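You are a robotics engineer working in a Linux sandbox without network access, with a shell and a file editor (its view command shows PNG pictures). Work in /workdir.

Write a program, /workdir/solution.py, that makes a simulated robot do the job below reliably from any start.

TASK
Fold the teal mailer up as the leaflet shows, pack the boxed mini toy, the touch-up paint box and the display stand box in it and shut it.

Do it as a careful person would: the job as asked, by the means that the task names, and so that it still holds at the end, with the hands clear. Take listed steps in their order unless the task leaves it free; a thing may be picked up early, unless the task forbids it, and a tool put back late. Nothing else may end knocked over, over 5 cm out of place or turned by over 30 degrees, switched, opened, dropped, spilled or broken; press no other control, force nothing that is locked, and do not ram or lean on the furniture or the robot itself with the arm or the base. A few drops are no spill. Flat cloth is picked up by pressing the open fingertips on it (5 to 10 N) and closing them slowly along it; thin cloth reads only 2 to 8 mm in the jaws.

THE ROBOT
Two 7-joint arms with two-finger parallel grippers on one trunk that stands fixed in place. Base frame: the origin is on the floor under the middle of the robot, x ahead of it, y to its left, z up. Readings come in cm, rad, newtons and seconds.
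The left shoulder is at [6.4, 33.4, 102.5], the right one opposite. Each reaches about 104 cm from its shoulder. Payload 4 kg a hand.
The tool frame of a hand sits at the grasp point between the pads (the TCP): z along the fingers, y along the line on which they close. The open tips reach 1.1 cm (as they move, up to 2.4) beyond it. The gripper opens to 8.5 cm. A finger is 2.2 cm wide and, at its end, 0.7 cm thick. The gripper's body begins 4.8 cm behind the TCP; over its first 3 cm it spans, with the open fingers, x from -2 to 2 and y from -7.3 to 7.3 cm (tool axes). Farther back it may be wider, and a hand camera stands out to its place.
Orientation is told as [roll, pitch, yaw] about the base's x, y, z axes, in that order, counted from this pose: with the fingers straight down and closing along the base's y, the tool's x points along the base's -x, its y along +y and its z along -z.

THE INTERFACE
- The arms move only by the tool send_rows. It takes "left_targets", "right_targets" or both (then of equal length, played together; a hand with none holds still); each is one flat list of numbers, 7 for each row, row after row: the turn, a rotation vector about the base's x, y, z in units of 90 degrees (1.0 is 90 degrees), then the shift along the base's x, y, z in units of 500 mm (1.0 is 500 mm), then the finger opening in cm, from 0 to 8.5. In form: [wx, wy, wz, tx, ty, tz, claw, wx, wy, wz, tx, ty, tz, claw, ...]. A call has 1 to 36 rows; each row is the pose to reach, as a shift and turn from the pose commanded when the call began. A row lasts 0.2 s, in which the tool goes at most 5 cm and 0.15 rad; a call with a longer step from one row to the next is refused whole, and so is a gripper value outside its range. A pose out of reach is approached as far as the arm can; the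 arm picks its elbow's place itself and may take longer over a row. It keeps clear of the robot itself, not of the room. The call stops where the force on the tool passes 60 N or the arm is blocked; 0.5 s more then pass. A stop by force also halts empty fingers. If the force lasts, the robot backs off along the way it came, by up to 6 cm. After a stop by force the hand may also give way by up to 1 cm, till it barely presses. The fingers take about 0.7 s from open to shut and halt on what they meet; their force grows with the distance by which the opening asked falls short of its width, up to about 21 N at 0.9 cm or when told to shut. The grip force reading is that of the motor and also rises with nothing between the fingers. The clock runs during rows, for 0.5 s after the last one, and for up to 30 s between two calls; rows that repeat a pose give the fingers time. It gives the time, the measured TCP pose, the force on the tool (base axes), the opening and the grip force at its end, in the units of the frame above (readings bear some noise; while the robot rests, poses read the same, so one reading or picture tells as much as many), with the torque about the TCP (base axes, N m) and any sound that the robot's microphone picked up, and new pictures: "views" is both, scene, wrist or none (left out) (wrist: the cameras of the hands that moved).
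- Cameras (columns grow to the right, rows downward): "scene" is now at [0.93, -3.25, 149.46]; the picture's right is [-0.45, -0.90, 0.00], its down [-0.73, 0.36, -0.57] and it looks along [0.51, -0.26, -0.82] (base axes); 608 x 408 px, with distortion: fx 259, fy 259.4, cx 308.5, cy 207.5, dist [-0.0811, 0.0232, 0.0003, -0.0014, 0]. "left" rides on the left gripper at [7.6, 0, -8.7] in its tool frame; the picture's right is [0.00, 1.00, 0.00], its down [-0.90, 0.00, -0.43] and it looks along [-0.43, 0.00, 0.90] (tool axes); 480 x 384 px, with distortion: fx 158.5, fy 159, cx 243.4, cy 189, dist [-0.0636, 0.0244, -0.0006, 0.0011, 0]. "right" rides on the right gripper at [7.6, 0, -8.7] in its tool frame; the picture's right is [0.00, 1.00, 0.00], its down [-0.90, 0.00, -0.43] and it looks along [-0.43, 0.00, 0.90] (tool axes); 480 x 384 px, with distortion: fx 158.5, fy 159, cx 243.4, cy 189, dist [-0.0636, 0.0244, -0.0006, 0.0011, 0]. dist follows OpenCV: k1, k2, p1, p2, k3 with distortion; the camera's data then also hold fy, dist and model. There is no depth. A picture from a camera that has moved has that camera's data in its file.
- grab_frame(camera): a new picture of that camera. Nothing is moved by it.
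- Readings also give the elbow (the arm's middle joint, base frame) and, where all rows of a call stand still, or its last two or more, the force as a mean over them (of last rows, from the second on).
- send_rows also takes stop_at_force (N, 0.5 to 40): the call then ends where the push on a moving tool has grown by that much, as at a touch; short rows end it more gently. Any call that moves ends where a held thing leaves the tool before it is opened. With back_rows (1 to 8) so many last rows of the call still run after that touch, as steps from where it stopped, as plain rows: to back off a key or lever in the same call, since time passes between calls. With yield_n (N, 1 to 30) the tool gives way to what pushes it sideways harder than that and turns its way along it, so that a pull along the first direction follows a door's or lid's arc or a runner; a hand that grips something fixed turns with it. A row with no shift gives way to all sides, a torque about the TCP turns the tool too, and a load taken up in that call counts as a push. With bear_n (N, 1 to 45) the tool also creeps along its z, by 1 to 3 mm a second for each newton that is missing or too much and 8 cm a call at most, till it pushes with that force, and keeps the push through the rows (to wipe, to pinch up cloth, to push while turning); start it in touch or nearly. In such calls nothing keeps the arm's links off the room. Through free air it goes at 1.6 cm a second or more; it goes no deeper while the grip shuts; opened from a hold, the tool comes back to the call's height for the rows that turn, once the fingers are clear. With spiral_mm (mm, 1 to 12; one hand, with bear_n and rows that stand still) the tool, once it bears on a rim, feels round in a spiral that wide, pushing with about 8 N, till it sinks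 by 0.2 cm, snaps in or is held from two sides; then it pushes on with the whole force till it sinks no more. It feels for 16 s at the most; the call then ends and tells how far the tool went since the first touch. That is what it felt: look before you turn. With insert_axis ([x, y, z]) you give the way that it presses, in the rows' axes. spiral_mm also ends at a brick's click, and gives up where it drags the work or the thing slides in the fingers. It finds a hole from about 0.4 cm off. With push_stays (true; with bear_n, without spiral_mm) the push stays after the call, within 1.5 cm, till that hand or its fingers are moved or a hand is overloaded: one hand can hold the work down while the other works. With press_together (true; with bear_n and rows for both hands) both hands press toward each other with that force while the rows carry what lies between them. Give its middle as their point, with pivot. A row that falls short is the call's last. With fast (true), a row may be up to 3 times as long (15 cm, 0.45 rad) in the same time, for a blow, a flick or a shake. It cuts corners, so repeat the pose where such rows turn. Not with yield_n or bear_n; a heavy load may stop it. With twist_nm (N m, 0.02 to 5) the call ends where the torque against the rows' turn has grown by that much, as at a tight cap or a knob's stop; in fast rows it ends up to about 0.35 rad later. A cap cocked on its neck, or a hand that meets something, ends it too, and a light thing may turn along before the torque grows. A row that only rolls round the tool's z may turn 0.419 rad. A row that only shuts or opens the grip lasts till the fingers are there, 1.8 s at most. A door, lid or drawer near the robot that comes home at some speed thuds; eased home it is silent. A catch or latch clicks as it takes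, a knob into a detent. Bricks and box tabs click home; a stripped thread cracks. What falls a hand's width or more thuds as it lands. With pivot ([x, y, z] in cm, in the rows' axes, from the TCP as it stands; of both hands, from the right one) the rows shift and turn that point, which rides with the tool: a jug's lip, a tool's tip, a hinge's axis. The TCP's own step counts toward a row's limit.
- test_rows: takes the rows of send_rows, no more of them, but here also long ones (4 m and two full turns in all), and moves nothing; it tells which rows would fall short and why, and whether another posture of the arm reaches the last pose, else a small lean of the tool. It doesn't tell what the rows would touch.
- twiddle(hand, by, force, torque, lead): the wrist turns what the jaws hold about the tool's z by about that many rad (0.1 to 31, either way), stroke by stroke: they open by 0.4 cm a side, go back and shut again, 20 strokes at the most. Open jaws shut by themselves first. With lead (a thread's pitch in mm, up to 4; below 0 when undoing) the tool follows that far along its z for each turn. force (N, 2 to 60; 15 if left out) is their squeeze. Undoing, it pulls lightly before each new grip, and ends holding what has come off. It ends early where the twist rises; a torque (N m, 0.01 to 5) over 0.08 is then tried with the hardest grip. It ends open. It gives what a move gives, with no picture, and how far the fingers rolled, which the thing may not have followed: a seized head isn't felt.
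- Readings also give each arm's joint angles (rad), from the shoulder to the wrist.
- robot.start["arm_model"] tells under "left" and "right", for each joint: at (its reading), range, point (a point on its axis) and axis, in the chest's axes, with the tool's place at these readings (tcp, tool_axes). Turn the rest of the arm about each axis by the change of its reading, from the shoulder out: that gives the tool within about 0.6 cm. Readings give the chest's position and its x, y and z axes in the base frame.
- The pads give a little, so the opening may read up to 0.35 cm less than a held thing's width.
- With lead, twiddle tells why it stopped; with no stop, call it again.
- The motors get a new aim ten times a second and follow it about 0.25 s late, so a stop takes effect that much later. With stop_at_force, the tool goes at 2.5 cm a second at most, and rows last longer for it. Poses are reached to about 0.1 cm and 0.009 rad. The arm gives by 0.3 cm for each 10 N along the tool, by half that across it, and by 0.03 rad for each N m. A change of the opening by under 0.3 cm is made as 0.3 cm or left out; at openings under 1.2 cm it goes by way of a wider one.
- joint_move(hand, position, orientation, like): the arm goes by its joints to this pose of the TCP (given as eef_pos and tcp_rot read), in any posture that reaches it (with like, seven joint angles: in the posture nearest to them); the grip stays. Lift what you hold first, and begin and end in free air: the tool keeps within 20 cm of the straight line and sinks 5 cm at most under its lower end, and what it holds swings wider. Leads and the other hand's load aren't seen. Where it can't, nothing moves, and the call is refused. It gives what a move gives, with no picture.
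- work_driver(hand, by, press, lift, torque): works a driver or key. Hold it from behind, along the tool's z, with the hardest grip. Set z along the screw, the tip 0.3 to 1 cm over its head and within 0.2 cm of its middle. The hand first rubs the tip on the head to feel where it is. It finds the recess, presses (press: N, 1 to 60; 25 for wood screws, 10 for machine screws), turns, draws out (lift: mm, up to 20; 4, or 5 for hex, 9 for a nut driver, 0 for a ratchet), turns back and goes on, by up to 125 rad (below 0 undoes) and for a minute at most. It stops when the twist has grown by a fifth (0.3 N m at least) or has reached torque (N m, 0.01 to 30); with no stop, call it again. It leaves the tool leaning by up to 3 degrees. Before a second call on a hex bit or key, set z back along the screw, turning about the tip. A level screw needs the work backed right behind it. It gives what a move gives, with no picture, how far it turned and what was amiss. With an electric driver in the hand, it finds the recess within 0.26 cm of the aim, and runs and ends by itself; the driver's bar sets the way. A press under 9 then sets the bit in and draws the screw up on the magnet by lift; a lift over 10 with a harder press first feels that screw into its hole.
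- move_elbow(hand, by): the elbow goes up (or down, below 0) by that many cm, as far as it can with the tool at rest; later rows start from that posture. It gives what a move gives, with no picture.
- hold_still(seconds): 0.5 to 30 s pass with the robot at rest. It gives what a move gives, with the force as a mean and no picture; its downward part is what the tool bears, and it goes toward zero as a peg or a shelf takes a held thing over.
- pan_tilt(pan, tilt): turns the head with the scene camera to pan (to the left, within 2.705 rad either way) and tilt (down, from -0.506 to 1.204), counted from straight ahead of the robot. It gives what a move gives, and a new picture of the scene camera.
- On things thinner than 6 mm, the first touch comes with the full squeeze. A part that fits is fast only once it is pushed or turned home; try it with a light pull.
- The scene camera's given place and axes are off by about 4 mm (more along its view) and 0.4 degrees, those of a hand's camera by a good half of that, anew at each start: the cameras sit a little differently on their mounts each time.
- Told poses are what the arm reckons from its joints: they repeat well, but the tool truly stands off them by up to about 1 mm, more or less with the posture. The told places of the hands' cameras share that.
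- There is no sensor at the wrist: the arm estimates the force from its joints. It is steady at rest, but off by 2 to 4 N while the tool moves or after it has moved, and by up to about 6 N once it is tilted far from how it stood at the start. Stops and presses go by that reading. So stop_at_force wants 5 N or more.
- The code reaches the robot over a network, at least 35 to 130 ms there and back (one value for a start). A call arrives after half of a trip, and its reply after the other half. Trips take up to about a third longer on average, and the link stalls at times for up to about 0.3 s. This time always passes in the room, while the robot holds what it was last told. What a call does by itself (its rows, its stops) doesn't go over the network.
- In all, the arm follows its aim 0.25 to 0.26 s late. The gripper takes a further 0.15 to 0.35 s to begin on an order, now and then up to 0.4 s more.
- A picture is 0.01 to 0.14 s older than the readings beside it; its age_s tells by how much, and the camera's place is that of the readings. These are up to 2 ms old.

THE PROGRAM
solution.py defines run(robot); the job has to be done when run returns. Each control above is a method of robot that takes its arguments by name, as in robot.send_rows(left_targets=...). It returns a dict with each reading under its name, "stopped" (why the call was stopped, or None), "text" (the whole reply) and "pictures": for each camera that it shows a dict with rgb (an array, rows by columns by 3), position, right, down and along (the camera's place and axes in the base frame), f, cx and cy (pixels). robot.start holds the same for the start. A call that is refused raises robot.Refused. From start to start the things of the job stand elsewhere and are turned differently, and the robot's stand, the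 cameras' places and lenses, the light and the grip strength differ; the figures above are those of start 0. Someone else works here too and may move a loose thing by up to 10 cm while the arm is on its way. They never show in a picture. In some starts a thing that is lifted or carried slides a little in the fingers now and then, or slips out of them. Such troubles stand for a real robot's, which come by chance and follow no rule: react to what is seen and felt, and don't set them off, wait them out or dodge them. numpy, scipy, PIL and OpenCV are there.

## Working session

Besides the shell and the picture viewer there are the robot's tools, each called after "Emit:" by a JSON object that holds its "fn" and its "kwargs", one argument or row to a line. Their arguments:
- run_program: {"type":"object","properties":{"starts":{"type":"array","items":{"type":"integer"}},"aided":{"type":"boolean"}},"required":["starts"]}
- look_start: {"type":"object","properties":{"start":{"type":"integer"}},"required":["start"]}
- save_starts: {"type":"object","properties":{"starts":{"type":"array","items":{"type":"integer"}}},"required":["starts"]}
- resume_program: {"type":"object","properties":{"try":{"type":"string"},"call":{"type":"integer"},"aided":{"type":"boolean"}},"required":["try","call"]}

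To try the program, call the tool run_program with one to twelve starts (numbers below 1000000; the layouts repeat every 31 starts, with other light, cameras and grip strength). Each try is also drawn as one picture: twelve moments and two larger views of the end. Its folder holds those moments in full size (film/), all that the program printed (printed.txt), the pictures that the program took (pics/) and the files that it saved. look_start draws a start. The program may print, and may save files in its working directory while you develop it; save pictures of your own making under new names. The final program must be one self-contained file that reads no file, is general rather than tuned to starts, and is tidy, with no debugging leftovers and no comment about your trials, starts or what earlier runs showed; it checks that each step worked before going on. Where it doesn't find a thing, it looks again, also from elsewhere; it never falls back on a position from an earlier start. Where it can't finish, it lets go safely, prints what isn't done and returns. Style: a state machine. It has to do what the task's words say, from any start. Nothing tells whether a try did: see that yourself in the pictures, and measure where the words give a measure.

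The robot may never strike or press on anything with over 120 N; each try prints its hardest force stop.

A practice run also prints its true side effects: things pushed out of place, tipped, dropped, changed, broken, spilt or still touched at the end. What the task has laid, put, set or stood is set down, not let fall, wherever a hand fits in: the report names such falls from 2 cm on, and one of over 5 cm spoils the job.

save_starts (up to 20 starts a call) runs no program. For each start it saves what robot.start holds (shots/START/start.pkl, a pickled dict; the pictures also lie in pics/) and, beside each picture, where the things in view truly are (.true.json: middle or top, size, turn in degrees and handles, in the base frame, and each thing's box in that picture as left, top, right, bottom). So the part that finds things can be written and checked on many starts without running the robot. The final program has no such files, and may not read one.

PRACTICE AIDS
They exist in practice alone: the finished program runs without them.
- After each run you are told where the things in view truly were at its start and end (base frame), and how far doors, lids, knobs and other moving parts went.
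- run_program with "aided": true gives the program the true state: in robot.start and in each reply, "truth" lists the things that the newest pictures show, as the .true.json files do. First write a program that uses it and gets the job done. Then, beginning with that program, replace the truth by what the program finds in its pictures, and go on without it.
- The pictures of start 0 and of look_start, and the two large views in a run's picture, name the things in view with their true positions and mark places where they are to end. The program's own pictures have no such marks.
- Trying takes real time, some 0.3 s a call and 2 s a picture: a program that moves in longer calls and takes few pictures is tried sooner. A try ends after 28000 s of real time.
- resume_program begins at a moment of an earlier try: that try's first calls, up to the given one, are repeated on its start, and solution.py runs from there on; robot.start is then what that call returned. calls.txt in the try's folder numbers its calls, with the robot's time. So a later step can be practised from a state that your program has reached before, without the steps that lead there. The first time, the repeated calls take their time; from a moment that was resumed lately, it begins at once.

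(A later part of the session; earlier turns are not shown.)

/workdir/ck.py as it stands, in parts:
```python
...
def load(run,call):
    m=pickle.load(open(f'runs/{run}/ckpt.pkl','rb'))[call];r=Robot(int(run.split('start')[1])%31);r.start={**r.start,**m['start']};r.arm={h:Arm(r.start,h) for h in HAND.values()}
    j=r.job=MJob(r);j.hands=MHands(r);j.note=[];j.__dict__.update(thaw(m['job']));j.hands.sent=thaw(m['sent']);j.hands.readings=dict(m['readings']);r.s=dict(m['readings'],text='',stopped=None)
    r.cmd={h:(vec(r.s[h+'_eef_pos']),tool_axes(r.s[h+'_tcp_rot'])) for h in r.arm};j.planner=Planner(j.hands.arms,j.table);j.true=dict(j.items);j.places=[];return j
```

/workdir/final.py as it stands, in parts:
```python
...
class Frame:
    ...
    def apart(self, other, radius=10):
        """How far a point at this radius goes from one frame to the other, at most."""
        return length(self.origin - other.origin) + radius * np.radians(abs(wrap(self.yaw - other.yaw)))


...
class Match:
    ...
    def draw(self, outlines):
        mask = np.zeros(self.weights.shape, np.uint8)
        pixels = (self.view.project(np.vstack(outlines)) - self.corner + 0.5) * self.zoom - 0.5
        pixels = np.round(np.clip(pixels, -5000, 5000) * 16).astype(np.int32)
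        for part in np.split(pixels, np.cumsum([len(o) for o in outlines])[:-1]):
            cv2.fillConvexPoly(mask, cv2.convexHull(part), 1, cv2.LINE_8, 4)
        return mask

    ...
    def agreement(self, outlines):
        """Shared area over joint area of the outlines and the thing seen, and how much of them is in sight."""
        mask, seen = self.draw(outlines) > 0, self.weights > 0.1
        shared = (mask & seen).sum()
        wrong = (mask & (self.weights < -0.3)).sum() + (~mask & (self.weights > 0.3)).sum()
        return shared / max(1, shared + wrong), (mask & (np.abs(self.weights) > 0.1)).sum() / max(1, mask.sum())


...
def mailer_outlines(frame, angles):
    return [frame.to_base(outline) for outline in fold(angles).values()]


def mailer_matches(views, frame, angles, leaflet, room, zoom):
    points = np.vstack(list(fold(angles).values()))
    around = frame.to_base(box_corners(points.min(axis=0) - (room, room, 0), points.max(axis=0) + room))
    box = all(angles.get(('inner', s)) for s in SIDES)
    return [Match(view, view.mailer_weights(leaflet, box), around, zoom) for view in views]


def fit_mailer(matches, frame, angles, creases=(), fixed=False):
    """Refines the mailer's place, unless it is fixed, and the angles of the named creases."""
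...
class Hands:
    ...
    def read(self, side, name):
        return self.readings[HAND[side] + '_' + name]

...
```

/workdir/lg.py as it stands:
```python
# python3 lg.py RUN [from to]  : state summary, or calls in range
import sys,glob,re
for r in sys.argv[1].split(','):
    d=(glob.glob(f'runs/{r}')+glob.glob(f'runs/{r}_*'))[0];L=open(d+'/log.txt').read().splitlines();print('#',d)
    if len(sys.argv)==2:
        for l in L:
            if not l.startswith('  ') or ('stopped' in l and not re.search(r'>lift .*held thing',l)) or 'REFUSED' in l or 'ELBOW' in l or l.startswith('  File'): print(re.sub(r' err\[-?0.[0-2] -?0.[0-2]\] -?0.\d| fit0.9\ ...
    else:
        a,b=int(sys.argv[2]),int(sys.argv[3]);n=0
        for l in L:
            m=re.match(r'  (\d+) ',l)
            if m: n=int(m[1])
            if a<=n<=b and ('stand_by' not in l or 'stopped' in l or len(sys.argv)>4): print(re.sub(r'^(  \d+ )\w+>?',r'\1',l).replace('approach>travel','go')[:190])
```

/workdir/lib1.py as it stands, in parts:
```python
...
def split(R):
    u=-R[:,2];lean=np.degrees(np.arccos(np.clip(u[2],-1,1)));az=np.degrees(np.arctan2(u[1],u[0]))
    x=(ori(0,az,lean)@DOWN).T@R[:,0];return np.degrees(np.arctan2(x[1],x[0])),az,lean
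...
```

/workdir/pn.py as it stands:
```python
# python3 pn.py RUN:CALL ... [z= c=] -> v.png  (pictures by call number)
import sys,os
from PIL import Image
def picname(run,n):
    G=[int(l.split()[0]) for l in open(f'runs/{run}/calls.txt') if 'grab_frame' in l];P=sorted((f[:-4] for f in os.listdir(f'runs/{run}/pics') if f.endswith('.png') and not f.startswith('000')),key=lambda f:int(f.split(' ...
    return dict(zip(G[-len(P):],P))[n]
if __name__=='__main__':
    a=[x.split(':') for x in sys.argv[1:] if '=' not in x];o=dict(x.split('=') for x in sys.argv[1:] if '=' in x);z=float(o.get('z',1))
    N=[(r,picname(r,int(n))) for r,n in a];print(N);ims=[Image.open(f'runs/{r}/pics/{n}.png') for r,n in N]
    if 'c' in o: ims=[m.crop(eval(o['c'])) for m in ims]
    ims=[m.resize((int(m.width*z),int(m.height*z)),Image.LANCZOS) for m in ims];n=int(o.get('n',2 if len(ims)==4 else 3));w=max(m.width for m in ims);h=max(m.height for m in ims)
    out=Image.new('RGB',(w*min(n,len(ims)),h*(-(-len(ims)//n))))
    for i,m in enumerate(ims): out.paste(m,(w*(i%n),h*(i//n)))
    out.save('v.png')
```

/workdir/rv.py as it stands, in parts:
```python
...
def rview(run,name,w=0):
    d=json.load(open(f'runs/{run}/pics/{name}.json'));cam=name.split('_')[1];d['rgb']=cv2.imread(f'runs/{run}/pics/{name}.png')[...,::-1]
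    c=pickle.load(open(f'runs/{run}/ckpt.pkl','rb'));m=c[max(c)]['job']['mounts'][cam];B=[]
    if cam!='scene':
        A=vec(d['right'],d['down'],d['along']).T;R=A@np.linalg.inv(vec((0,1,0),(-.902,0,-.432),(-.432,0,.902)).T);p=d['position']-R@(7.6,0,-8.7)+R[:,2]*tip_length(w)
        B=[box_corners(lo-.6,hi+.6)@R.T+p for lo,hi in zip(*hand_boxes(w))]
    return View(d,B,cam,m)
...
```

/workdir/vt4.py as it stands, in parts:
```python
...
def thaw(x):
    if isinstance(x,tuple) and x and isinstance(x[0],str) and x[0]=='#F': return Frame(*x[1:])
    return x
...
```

```bash
cd /workdir; cat runs/071_start104/printed.txt | tail -5; python3 lg.py 069_start105 | tail -26; python3 lg.py 069_start93 | tail -14
```

```text
low      412 d[-0.0 -0.2]0.3 lid=58.9 flap=111.5 wR=88.3 wL=88.6 front=90.0 back=90.3
     p [3.0 -2.3 9.4] cmd [3.0 -2.2 9.2] w 5.44/5.28 g 4.2 F [-2 -4 6] FL [-2 2 10]
== back wall 131-147 M(43.7 -33.1 -80) front=79/76 back=93/92
== ears 147-168 M(43.5 -33.0 -80) front=76/73 back=82/82 feL=10/-1
== ears 168-192 M(43.5 -33.0 -80) front=77/73 back=80/80
== side walls 192-235 M(43.7 -33.1 -81) wR=-2/0 wL=4/1
== side walls 235-263 M(43.6 -33.2 -81) wR=1/0 wL=3/1
== pack 263-281 M(48.4 -31.0 -82) wR=1/0 wL=3/1 paint[0.3 -0.3]-2 mini[-0.3 -0.0]-0 stand[-0.0 -0.3]-3
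== pack 281-307 M(48.3 -31.0 -82) wR=0/0 wL=3/1 paint[-0.3 -0.3]-0 mini[-0.1 0.4]2 stand@[5.0 0.6 1.1]7
== pack 307-334 M(48.3 -31.0 -82) wR=0/0 wL=3/1 mini[-0.1 0.2]2 stand@[4.9 0.5 1.1]7 paint@[-4.9 0.5 1.2]-3
  356 pack>set_in>put_down r5 p[-0.0 0.0 1.7] F[-1 -1 2] w4.20 g2.0 stopped in row 5 (right hand): the force on the tool changed by as much as was asked
== pack 334-359 M(48.4 -30.9 -82) wR=1/0 wL=2/1 paint@[-4.8 0.5 1.2]-3 stand@[4.9 0.5 1.1]7 mini@[0.0 0.2 1.6]-1
== pack 359-363 M(48.4 -30.9 -82) wR=1/0 wL=2/1 mini@[0.0 0.2 1.6]-1 paint@[-4.8 0.5 1.2]-3 stand@[4.9 0.5 1.1]7
== wings 363-381 M(48.5 -30.9 -83) err[-0.0 0.2] -1.3 wR=91/82 wL=10/1
== wings 381-398 M(48.5 -31.2 -85) err[-0.0 0.1] -1.8 wR=85/82 wL=83/80
!! flap 414 Trouble('a hand fell short of its goal')
== flap 398-414 M(48.5 -31.2 -85) flap=54/51
  437 shut>tuck r10 p[3.2 -1.4 11.1] F[2 -3 8] w7.68 g1.0 stopped in row 7 (right hand): the force on the tool passed its limit at 60 N (the readings are from after the s
!! shut 437 Trouble('stopped in row 7 (right hand): the force on the tool passed its limit at 60 N (the readings are from after the stop)
== shut 428-437 M(48.5 -31.3 -86) err[-0.3 2.1] 11.0 lid=0/22 flap=57/110
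!! shut 450 Trouble('a hand fell short of its goal')
== shut 449-450 M(39.4 -38.1 -141) err[1.1 0.2] -2.5 tilt10 lid=17/12 flap=35/63
!! shut 461 Trouble('a hand fell short of its goal')
== shut 460-461 M(40.0 -37.6 -138) lid=15/13 flap=58/63
!! shut 479 Trouble('a hand fell short of its goal')
== shut 467-479 M(40.0 -37.6 -138) err[-0.5 2.6] 0.8 lid=90/91 flap=90/89
== press home 489-500 M(37.9 -36.0 -139) lid=92/91 flap=91/89
real 3417 s
== pack 403-432 M(52.8 -16.5 -74) err[-0.0 0.3] -0.1 wR=2/0 wL=1/1 mini[-0.1 -0.0]-3 stand@[4.8 0.7 1.1]6 paint@[-4.9 0.6 1.2]-2
  454 pack>set_in>put_down l5 p[0.0 0.2 1.7] F[-0 -0 2] w4.20 g1.9 stopped in row 5 (left hand): the force on the tool changed by as much as was asked
== pack 432-457 M(52.7 -16.4 -74) err[-0.1 0.3] -0.4 wR=0/0 wL=2/1 paint@[-5.0 0.6 1.2]-3 stand@[4.8 0.7 1.1]6 mini@[-0.2 0.5 1.6]0
== pack 457-462 M(52.7 -16.4 -74) err[-0.2 0.3] -0.4 wR=0/0 wL=3/1 mini@[-0.2 0.5 1.6]0 paint@[-5.0 0.6 1.2]-3 stand@[4.8 0.7 1.1]6
== wings 462-481 M(53.0 -16.4 -74) err[-0.1 0.3] -0.3 wR=79/83 wL=2/1
== wings 481-503 M(53.1 -16.4 -75) err[-0.1 0.3] -1.0 wR=78/83 wL=87/82
== flap 503-529 M(53.2 -16.4 -76) err[-0.1 0.1] -1.4 flap=50/52
== shut 529-560 M(52.7 -17.5 -80) lid=57/55 flap=49/52
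== shut 560-580 M(52.9 -17.5 -81) err[-0.1 0.3] -0.7
  597 flap>stand_by>travel>follow l15 p[-21.0 6.6 17.0] F[-2 1 -2] w0.00 ELBOW12
== flap 580-603 M(53.0 -17.5 -82) flap=59/60
== shut 603-627 M(52.9 -17.7 -81) lid=90/90 flap=90/90
== press home 627-638 M(52.9 -17.7 -81) lid=90/91 flap=90/89
real 3895 s
```

```bash
cd /workdir; python3 lg.py 069_start105 398 437 all | cut -c1-200;  python3 lg.py 069_start93 529 560 all | cut -c1-200
```

```text
# runs/069_start105
  399 hold_front_wall>go>follow r11 p[3.7 -6.6 11.4] F[1 -3 -0] w4.48
  401 hold_front_wall>approach>get_ready>travel>follow r3 p[3.7 -6.6 8.5] F[0 -1 -2] w4.48
  403 hold_front_wall r6 p[3.7 -6.2 4.0] F[1 -1 -0] w0.28
  404 hold_front_wall>grip r5 p[3.7 -6.2 4.0] F[1 -1 -0] w0.28
  405 get_ready>travel>follow l13 p[-3.6 6.3 26.2] F[-0 2 0] w5.00
  407  l6 p[-3.5 6.3 20.8] F[1 1 -1] w0.32
  408 grip l5 p[-3.5 6.3 20.8] F[1 1 -1] w0.32
  409  l19 p[-3.5 5.2 18.6] F[-2 1 4] w0.32
  410 wait r0 p[3.7 -6.2 4.0] F[1 0 0] w0.28 l0 p[-3.5 5.2 18.6] F[-2 1 4] w0.32
  411  l6 p[-3.5 4.1 19.7] F[-0 1 4] w0.32
  412 grip l7 p[-3.5 4.1 19.7] F[0 2 2] w4.04
  413  l4 p[-3.6 -1.3 23.2] F[0 3 -0] w4.04
  414 stand_by>travel>follow l15 p[-10.4 3.7 20.6] F[0 1 -0] w4.04 Q[0.2 1.0 -1.3 1.6 -1.5 -0.9 3.1]
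!! flap 414 Trouble('a hand fell short of its goal')
== flap 398-414 t941 M(48.5 -31.2 -85) err[-0.1 -0.0] 0.2 flap=54/51
  415 let_go>grip r6 p[3.7 -6.2 4.0] F[2 -1 -2] w2.80
  416 let_go r5 p[7.2 -6.2 8.9] F[-0 1 -0] w2.80
  417 let_go>lift r2 p[7.3 -6.2 13.0] F[-0 -2 -2] w2.80
  418 let_go>grip l8 p[-10.3 3.7 20.4] F[1 1 1] w6.52 Q[0.2 1.0 -1.3 1.6 -1.5 -0.9 3.1]
  419 let_go l4 p[-13.2 1.8 24.3] F[0 1 1] w6.52 Q[0.1 1.0 -1.5 1.7 -1.5 -1.0 3.1]
  420 let_go>lift l1 p[-13.2 1.8 24.3] F[0 1 1] w6.52 Q[0.1 1.0 -1.5 1.7 -1.5 -1.0 3.1]
  421 look>stand_by>travel>follow r10 p[14.8 -16.3 17.0] F[0 -0 -0] w0.00
  422 look>stand_by>travel>make_way>follow l18 p[-43.2 -1.5 25.5] F[1 1 -1] w1.68 Q[-0.6 0.9 -1.9 1.9 -2.2 -1.3 3.0]
  423 look>stand_by>travel>make_way>follow l14 p[-67.5 -4.2 26.4] F[2 1 0] w0.00
  424 look>stand_by>travel>make_way>unwind r0 p[14.8 -16.2 17.0] F[1 0 0] w0.00 l0 p[-67.8 -4.4 27.0] F[2 0 -1] w0.00
  425 look>stand_by>travel>follow l28 p[-19.5 10.3 16.9] F[-2 1 -2] w0.00
  429 go>follow l17 p[-10.7 -1.4 10.3] F[0 1 -0] w3.00
  430 go>follow l3 p[-10.3 -2.0 10.0] F[-1 2 -0] w3.00
  432 approach>get_ready>travel>follow l17 p[-10.3 -2.1 6.9] F[-1 0 -1] w3.00
  433  l5 p[-10.2 -2.0 5.4] F[-3 -1 10] w3.12 g2.9
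  434 tuck>get_ready>travel>follow r21 p[3.0 8.7 25.0] F[-1 -1 1] w6.08
  436 tuck r24 p[3.1 -1.1 10.5] F[3 12 20] w5.72 g12.9
  437 tuck r10 p[3.2 -1.4 11.1] F[2 -3 8] w7.68 g1.0 stopped in row 7 (right hand): the force on the tool passed its limit at 60 N (the readings are from after the stop); the commanded pose 
!! shut 437 Trouble('stopped in row 7 (right hand): the force on the tool passed its limit at 60 N (the readings are from after the stop); the commanded pose is now the measured one')
== shut 428-437 t1006 M(48.5 -31.3 -86) err[-0.3 2.1] 11.0 lid=0/22 flap=57/110
# runs/069_start93
  530 go>make_way>follow l6 p[-29.0 5.1 19.5] F[1 1 -2] w0.00
  531 go>make_way>follow l9 p[-44.3 0.6 24.1] F[0 -0 -3] w0.00 Q[-0.1 0.2 -0.2 1.8 3.0 -1.2 -2.0]
  532 go>make_way>follow l7 p[-54.4 -2.4 27.0] F[1 0 -1] w0.00 Q[1.1 0.1 1.3 1.9 3.1 -1.2 -2.1]
  533 go>make_way>unwind r0 p[16.6 -14.4 17.0] F[1 0 -2] w0.00 l0 p[-54.4 -2.4 27.0] F[1 -1 -1] w0.00
  534 go>follow l16 p[-26.9 -2.2 16.4] F[-0 -2 -0] w3.00
  535 go>follow l9 p[-10.4 -2.0 10.0] F[-0 -1 -2] w3.00
  536 go>follow l1 p[-10.4 -2.0 10.0] F[1 0 -3] w3.00
  538 approach>get_ready>travel>follow l6 p[-19.5 -3.3 8.2] F[1 -1 -2] w3.00
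  539 approach>get_ready>travel>follow l4 p[-21.5 -3.5 7.1] F[1 -1 -1] w3.00
  540 approach>get_ready>travel>follow l4 p[-14.0 -2.5 7.0] F[-0 -1 -2] w3.00
  541 approach>get_ready>travel>follow l3 p[-10.3 -2.0 7.0] F[0 1 -3] w3.00
  542  l5 p[-10.3 -2.0 5.3] F[-3 -1 6] w3.12 g2.7
  543 tuck>get_ready>travel>follow r32 p[3.0 8.6 25.0] F[2 1 -1] w6.00
  545 tuck r24 p[3.0 -2.2 9.3] F[-0 -1 3] w5.28 g5.2
  546 tuck r10 p[3.0 -2.8 7.2] F[2 -1 2] w6.12 g0.3
  547 tuck r10 p[2.9 -5.5 6.0] F[1 0 8] w8.21 g4.4
  548 tuck>wait r0 p[2.9 -5.5 6.0] F[1 -0 8] w8.21 g4.0 l0 p[-10.3 -2.0 4.8] F[1 1 -1] w3.00
  549 lift r3 p[3.1 -5.7 14.1] F[1 0 -0] w8.04
  550 lift l3 p[-10.4 -2.0 12.0] F[0 -1 -3] w3.00
  551 look>stand_by>travel>make_way>follow r17 p[15.4 -19.4 27.0] F[-1 1 -0] w0.00
  552 look>stand_by>travel>follow l7 p[-13.3 0.9 13.4] F[1 0 -3] w3.00
  553 look>stand_by>travel>follow l5 p[-15.7 3.2 14.6] F[1 1 -1] w1.00
  554 look>stand_by>travel>follow l4 p[-17.7 5.0 15.6] F[2 -2 -2] w0.00
  555 look>stand_by>travel>follow r0 p[15.4 -19.4 27.0] F[1 1 0] w0.00 l0 p[-17.7 5.0 15.6] F[0 0 -3] w0.00
  556 look>stand_by>travel>follow l7 p[-20.6 7.8 16.9] F[1 1 -2] w0.00
  557 look>stand_by>travel>follow r10 p[16.7 -14.4 17.0] F[0 -0 -0] w0.00
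== shut 529-560 t1240 M(52.7 -17.5 -80) err[-0.1 0.0] -0.2 lid=57/55 flap=49/52
```

```bash
cd /workdir
cat vt4.py; python3 lg.py 069_start111 325 345 all | cut -c1-170; python3 lg.py 069_start112 | tail -22 | cut -c1-150; python3 lg.py 069_start95,069_start114 | grep -B1 -A1 '!!' | cut -c1-150; cat smoke.py | head -40; cat mall.sh build.sh; nproc
```

```text
# refit of the mailer at state ends of saved runs: python3 vt4.py STATE RUN...
exec(open('rv.py').read())
import sys,re,os
def thaw(x):
    if isinstance(x,tuple) and x and isinstance(x[0],str) and x[0]=='#F': return Frame(*x[1:])
    return x
def cases(run,states):
    G=[int(l.split()[0]) for l in open(f'runs/{run}/calls.txt') if 'grab_frame' in l];P=sorted((f[:-4] for f in os.listdir(f'runs/{run}/pics') if f.endswith('.png') and not f.startswith('000')),key=lambda f:int(f.split('_')[0]))
    assert len(G)==len(P),(len(G),len(P));pic=dict(zip(G,P));C=pickle.load(open(f'runs/{run}/ckpt.pkl','rb'))
    for l in open(f'runs/{run}/log.txt'):
        m=re.match(r'== (.*?) (\d+)-(\d+) .*err\[(\S+) (\S+)\] (\S+)',l)
        if m and m[1] in states and int(m[3]) in C and all(int(m[3])-i in pic for i in range(3)):
            n=int(m[3]);j=C[n]['job'];fr=thaw(j['frame']);true=fr.moved(-float(m[4]),-float(m[5]),-float(m[6]))
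            yield m[1],n,[rview(run,pic[n-i]) for i in (2,1,0)],fr,j,true,l
def err(f,t): return np.r_[t.from_base(f.origin)[:2],f.yaw-t.yaw]
if __name__=='__main__':
  for run in sys.argv[2:]:
    for st,n,V,fr,j,true,l in cases(run,sys.argv[1].split(',')):
        if len(j['locked'])<2: continue
        ang=dict(j['angles'],front=90,back=89);loose=[k for k in j['loose'] if k not in('back','front')]
        M=mailer_matches(V,fr,ang,j['table'][1]['leaflet'],9,2);f,a=fr,ang
        for _ in range(2): f,a=fit_mailer(M,f,a,loose)
        print(run,st,n,err(fr,true),'->',err(f,true),{k:round(a[k]) for k in loose},'per view',*[err(fit_mailer([m],f,a)[0],true) for m in M])
# runs/069_start111
  325 set_in>pick l7 p[-28.7 11.2 1.1] F[-0 0 -0] w6.40
  326 set_in>pick>clasp>grip l5 p[-28.5 11.1 1.2] F[-1 1 -0] w6.11
  327 set_in>pick>clasp>grip l5 p[-28.5 11.1 1.2] F[-1 1 -0] w5.72
  328 set_in>pick>clasp>grip l5 p[-28.5 11.1 1.2] F[-1 0 -1] w5.41
  329 set_in>pick>clasp>grip l5 p[-28.5 11.1 1.2] F[-1 0 -1] w5.12
  330 set_in>pick>clasp>grip l5 p[-28.5 11.1 1.2] F[-1 0 -0] w4.81
  331 set_in>pick>clasp>grip l5 p[-28.5 11.1 1.2] F[-1 0 -0] w4.52
  332 set_in>pick>clasp>grip l5 p[-28.5 11.1 1.2] F[-1 0 0] w4.21 g1.2
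  333 set_in>pick>clasp>wait r0 p[20.0 -9.2 17.0] F[1 -1 -2] w0.00 l0 p[-28.5 11.1 1.2] F[-1 0 0] w4.21 g1.4
  334 set_in>pick l4 p[-28.6 11.1 4.4] F[-1 0 -1] w4.21 g1.5
  335 set_in>carry>travel>follow l7 p[-16.0 -1.0 4.4] F[-1 1 -1] w4.21 g1.2
!! pack 336 Trouble('the mailer has moved')
== pack 318-336 t679 M(56.1 5.1 -70) err[0.0 0.1] 1.7 wR=5/0 wL=0/1 paint@[-4.9 0.2 1.2]0 stand@[5.0 0.5 1.1]5
  337 put_down l5 p[-16.1 -1.0 1.6] F[-0 2 -1] w4.21 g1.2
  338 put_down l5 p[-16.0 -1.0 1.2] F[-1 2 -0] w4.21 g0.9
  339 put_down>grip l6 p[-16.0 -1.0 1.1] F[-0 1 -1] w6.19
  340 put_down l4 p[-16.0 -1.0 4.1] F[-1 -0 -1] w6.19
  341 let_go>grip l6 p[-16.0 -1.0 4.1] F[-1 -0 -2] w8.48
  342 let_go l5 p[-16.0 -3.3 9.7] F[-0 -0 -0] w8.48
  343 let_go>lift l1 p[-16.1 -3.3 12.9] F[-1 -0 -2] w8.48
  344 look>stand_by>travel>follow l22 p[-22.0 1.7 16.9] F[-2 -1 1] w0.00
== back wall 212-230 M(42.7 28.0 -93) front=76/74 back=96/95
??  237 ears>stroke>get_ready>can_follow right hand would fall short: row 15, 16, 17, 18, 19, 20, 21, 22, 23 (row 15: the arm would meet the robot's b
== ears 230-257 M(42.5 28.0 -93) front=80/76 back=84/84 feL=-20/-1
== ears 257-300 M(39.3 30.3 -133) front=111/79 back=83/82
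== side walls 300-362 M(36.9 29.9 -133) wR=-3/1 wL=-5/0
== side walls 362-409 M(45.4 32.1 -80) err[0.0 0.1] -1.8 wR=-1/1 wL=3/0
== pack 409-438 M(45.4 32.1 -80) err[0.0 0.1] -1.8 wR=-1/1 wL=4/0 mini[-0.1 0.0]5 paint[0.9 0.1]5 stand@[5.0 0.3 1.1]3
== pack 438-469 M(45.4 32.1 -80) wR=-1/1 wL=4/0 mini[-0.1 0.0]4 stand@[5.0 0.4 1.1]4 paint@[-4.8 0.3 1.2]-2
  494 pack>set_in>put_down l5 p[-0.0 0.2 1.7] F[0 -1 -3] w4.22 g2.4 stopped in row 5 (left hand): the force on the tool changed by as much as was aske
== pack 469-497 M(45.4 32.1 -80) wR=-0/1 wL=4/0 paint@[-4.8 0.3 1.2]-3 stand@[5.0 0.4 1.1]4 mini@[0.0 0.2 1.6]-1
== pack 497-501 M(45.4 32.1 -80) wR=-0/1 wL=2/0 mini@[0.0 0.2 1.6]-1 paint@[-4.8 0.3 1.2]-3 stand@[5.0 0.4 1.1]4
!! lid place 523 Trouble('the mailer does not look as it should')
== lid place 501-523 M(43.2 28.0 -115) wR=-0/1 wL=2 mini@[0.0 0.2 1.6]-2 paint@[-4.9 0.4 1.2]-3 stand@[4.9 0.2 1.1]3
!! wings 560 Trouble('the mailer does not look as it should')
== wings 532-560 M(43.2 28.0 -115) wR=83/84 wL=2
!! wings 597 Trouble('the mailer does not look as it should')
== wings 569-597 M(43.2 28.0 -115) wR=83/83 wL=83/82
!! flap 636 Trouble('the mailer does not look as it should')
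== flap 606-636 M(43.2 28.0 -115) flap=54/51
== shut 645-667 M(43.1 28.1 -114) lid=90/90 flap=90/90
== press home 667-680 M(43.1 28.1 -114) lid=90/91 flap=90/89
real 3902 s
== shut 415-433 M(52.4 -4.6 -70) lid=91/91 flap=91/89
!! press home 435 Trouble('the mailer has moved')
== press home 433-435 M(52.4 -4.6 -70) lid=91/91 flap=91/89
--
== shut 343-361 M(52.8 -2.0 -74) lid=90/91 flap=90/89
!! press home 363 Trouble('the mailer has moved')
== press home 361-363 M(52.8 -2.0 -74) lid=90/91 flap=90/89
# offline smoke test with the real vision code on crude rendered pictures:  python3 smoke.py N
exec(open('mock2.py').read().split("exec(compile(open('mockjob.py')")[0])
COL={'boxed mini toy':(215,110,35),'touch-up paint box':(120,60,160),'display stand box':(215,190,60)}
def grab_frame(s,camera):
    j=s.job;pic=dict(s.start['pictures'][camera]);pic['dist']=[0]*5
    if camera!='scene':
        p,R=s.cmd[camera];pic.update(position=p+R@(7.6,0,-8.7),right=R@(0,1,0),down=R@(-.902,0,-.432),along=R@(-.432,0,.902))
    v=View(pic,[]);img=np.full(pic['rgb'].shape,110,np.uint8);t=s.table
    def draw(P,c):
        P=np.vstack([np.linspace(a,b,12) for a in P for b in P]);P=P[(P-v.position)@v.axes[2]>2]
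        if len(P)>2: cv2.fillConvexPoly(img,cv2.convexHull((np.clip(v.project(P),-4000,4000)*16).astype(np.int32)),c,cv2.LINE_AA,4)
    draw(t.frame.to_base(box_corners((0,0,-2.5),(t.width,t.depth,0))),(200,148,86));draw(t.leaflet,(235,235,235))
    L=[(o,(30,140,150)) for o in mailer_outlines(*s.world())]+[(f.to_base(item_corners(ITEMS[k])),COL[k]) for k,f in s.items.items()]
    for o,c in sorted(L,key=lambda e:-length(e[0].mean(0)-v.position)): draw(o,c)
    pic['rgb']=img;return {'pictures':{camera:pic}}
Robot.grab_frame=grab_frame
real=ear_angles
class SJob(Job):
    def look(s):
        s.robot.now=s.frame if s.state!='survey' else s.robot.now[0],{**s.robot.now[1],**{k:v for k,v in s.angles.items()},'rocked':0};return Job.look(s)
    def pick(s,name,grasp):
        s.picking=name;Job.pick(s,name,grasp);s.picking=None;s.held=name;del s.robot.items[name]
    def put_down(s,*a,**k):
        if s.carried:
            g=s.carried;side=g.side;p=s.hands.sent[side];s.robot.items[s.held]=Frame(*p.p[:2],unaim(p.R)[0]-unaim(g.pose.R)[0])
        return Job.put_down(s,*a,**k)
    def drag(s,side,a,b):
        shift=b.origin-a.origin
        if s.state!='overhang':
            k=min(s.robot.items,key=lambda k:length(s.robot.items[k].origin-s.hands.sent[side].p));f=s.robot.items[k];s.robot.items[k]=Frame(*(f.origin+shift)[:2],f.yaw)
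        Job.drag(s,side,a,b)
    def ears(s):
        global ear_angles
        real(s.seen,s.frame,s.angles);ear_angles=lambda v,f,a:{e:a.get(e,0) for e in product(('front ear','back ear'),SIDES)};return Job.ears(s)
    def lock(s,side):
        s.hands.clicks+=2;Job.lock(s,side)
def main(n):
    r=Robot(n);j=r.job=SJob(r);j.hands=MHands(r);j.note=[];m=r.T['teal mailer'];r.now=Frame(*m['centre'][:2],m['yaw']),{}
    r.world=lambda:r.now;r.items={k:Frame(*r.T[k]['centre'][:2],r.T[k]['yaw']) for k in ITEMS}
    r.table=Table(View(r.start['pictures']['scene'],j.hands.solids()),r.now[0]);t0=time.time()
export OMP_NUM_THREADS=1 OPENBLAS_NUM_THREADS=1
echo $@ | tr ' ' '\n' | xargs -P2 -I{} sh -c 'python3 mock2.py {} > tmp/m_{} 2>&1'
for n in $@; do grep -v "^The mailer" tmp/m_$n | uniq | cut -c1-330; done
cat src/[a-f]_*.py > final.py
cat final.py dev_tail.py > solution.py
2
```

```bash
cd /workdir; cat rv.py; cat > tmp/t7.py <<'E'
import sys; sys.argv=['x']
exec(open('vt4.py').read().split("if __name__")[0])
from pn import picname
from PIL import Image
ims=[]
for run,n,ck in (('069_start111',336,318),('069_start95',435,433),('069_start114',363,361),('069_start112',521,532)):
    C=pickle.load(open(f'runs/{run}/ckpt.pkl','rb'));j=C[ck]['job'];fr=thaw(j['frame']);ang=j['angles']
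    v=rview(run,picname(run,n));m=mailer_matches([v],fr,ang,j['table'][1]['leaflet'],6,2)
    f=fit_mailer(m,fr,ang)[0]
    print(run,n,[np.round(m[0].agreement(mailer_outlines(x,ang)),2) for x in (fr,f)],round(f.apart(fr),2))
    w=m[0].weights;k=m[0].draw(mailer_outlines(fr,ang))
    c=m[0].corner;rgb=cv2.resize(v.rgb[c[1]:c[1]+w.shape[0]//2,c[0]:c[0]+w.shape[1]//2],w.shape[::-1]).astype(np.uint8)
    o=np.dstack([(w<-.3)*255,(w>.3)*255,k*160]).astype(np.uint8)
    ims.append(cv2.resize(np.vstack([rgb,o]),(380,760)))
Image.fromarray(np.hstack(ims)).save('v.png')
E
PYTHONPATH=. OMP_NUM_THREADS=1 python3 tmp/t7.py
```

```text
# helpers: load a run's picture as a View
import glob,pickle,json,numpy as np
np.set_printoptions(suppress=True,linewidth=200,precision=2)
for f in sorted(glob.glob('src/[a-f]_*.py')): exec(compile(open(f).read(),f,'exec'))
def rview(run,name,w=0):
    d=json.load(open(f'runs/{run}/pics/{name}.json'));cam=name.split('_')[1];d['rgb']=cv2.imread(f'runs/{run}/pics/{name}.png')[...,::-1]
    c=pickle.load(open(f'runs/{run}/ckpt.pkl','rb'));m=c[max(c)]['job']['mounts'][cam];B=[]
    if cam!='scene':
        A=vec(d['right'],d['down'],d['along']).T;R=A@np.linalg.inv(vec((0,1,0),(-.902,0,-.432),(-.432,0,.902)).T);p=d['position']-R@(7.6,0,-8.7)+R[:,2]*tip_length(w)
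        B=[box_corners(lo-.6,hi+.6)@R.T+p for lo,hi in zip(*hand_boxes(w))]
    return View(d,B,cam,m)
def rtruth(run,name):
    p=f'runs/{run}/pics/{name}.true.json'
    return {t['name']:t for t in json.load(open(p))['things']}Traceback (most recent call last):
  File "/workdir/tmp/t7.py", line 2, in <module>
    exec(open('vt4.py').read().split("if __name__")[0])
    ~~~~^^^^^^^^^^^^^^^^^^^^^^^^^^^^^^^^^^^^^^^^^^^^^^^
  File "<string>", line 2, in <module>
  File "<string>", line 4, in <module>
  File "src/a_geom.py", line 13, in <module>
    import cv2
ModuleNotFoundError: No module named 'cv2'
```

View /workdir/v.png

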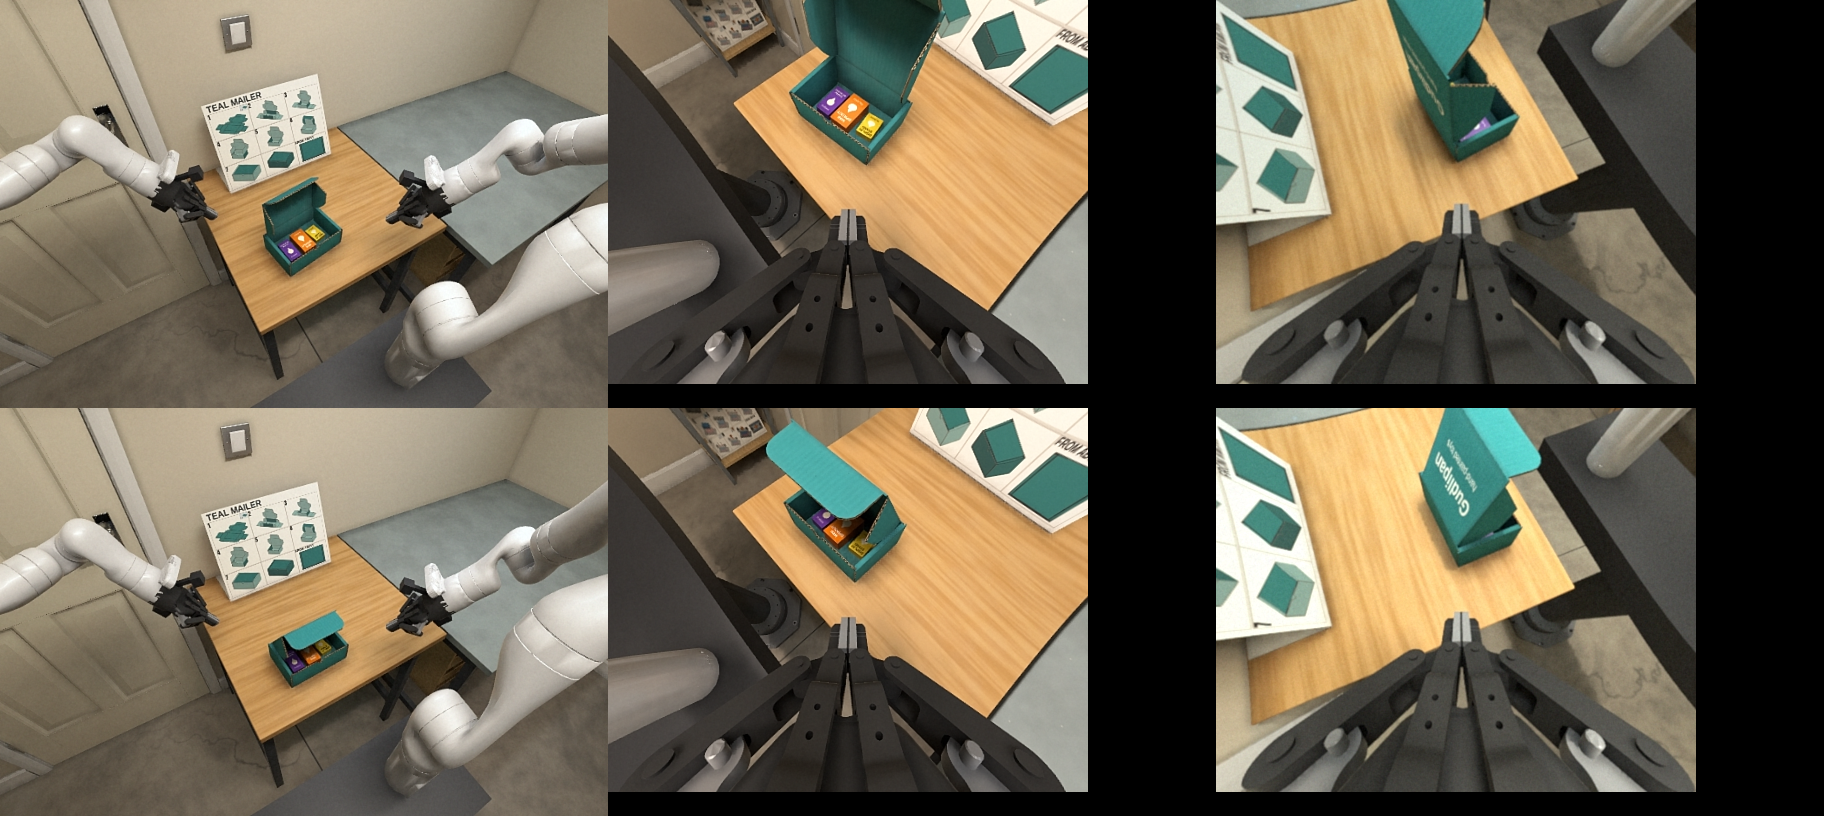

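```bash
cd /workdir; echo "PP=$PYTHONPATH"; PYTHONPATH=.:$PYTHONPATH OMP_NUM_THREADS=1 python3 tmp/t7.py
```

```text
069_start111 336 [array([0., 1.]), array([0., 1.])] 30.11
069_start95 435 [array([0., 1.]), array([0., 1.])] 38.75
069_start114 363 [array([0., 1.]), array([0., 0.])] 37.83
069_start112 521 [array([0.71, 0.97]), array([0.73, 0.97])] 0.55
```

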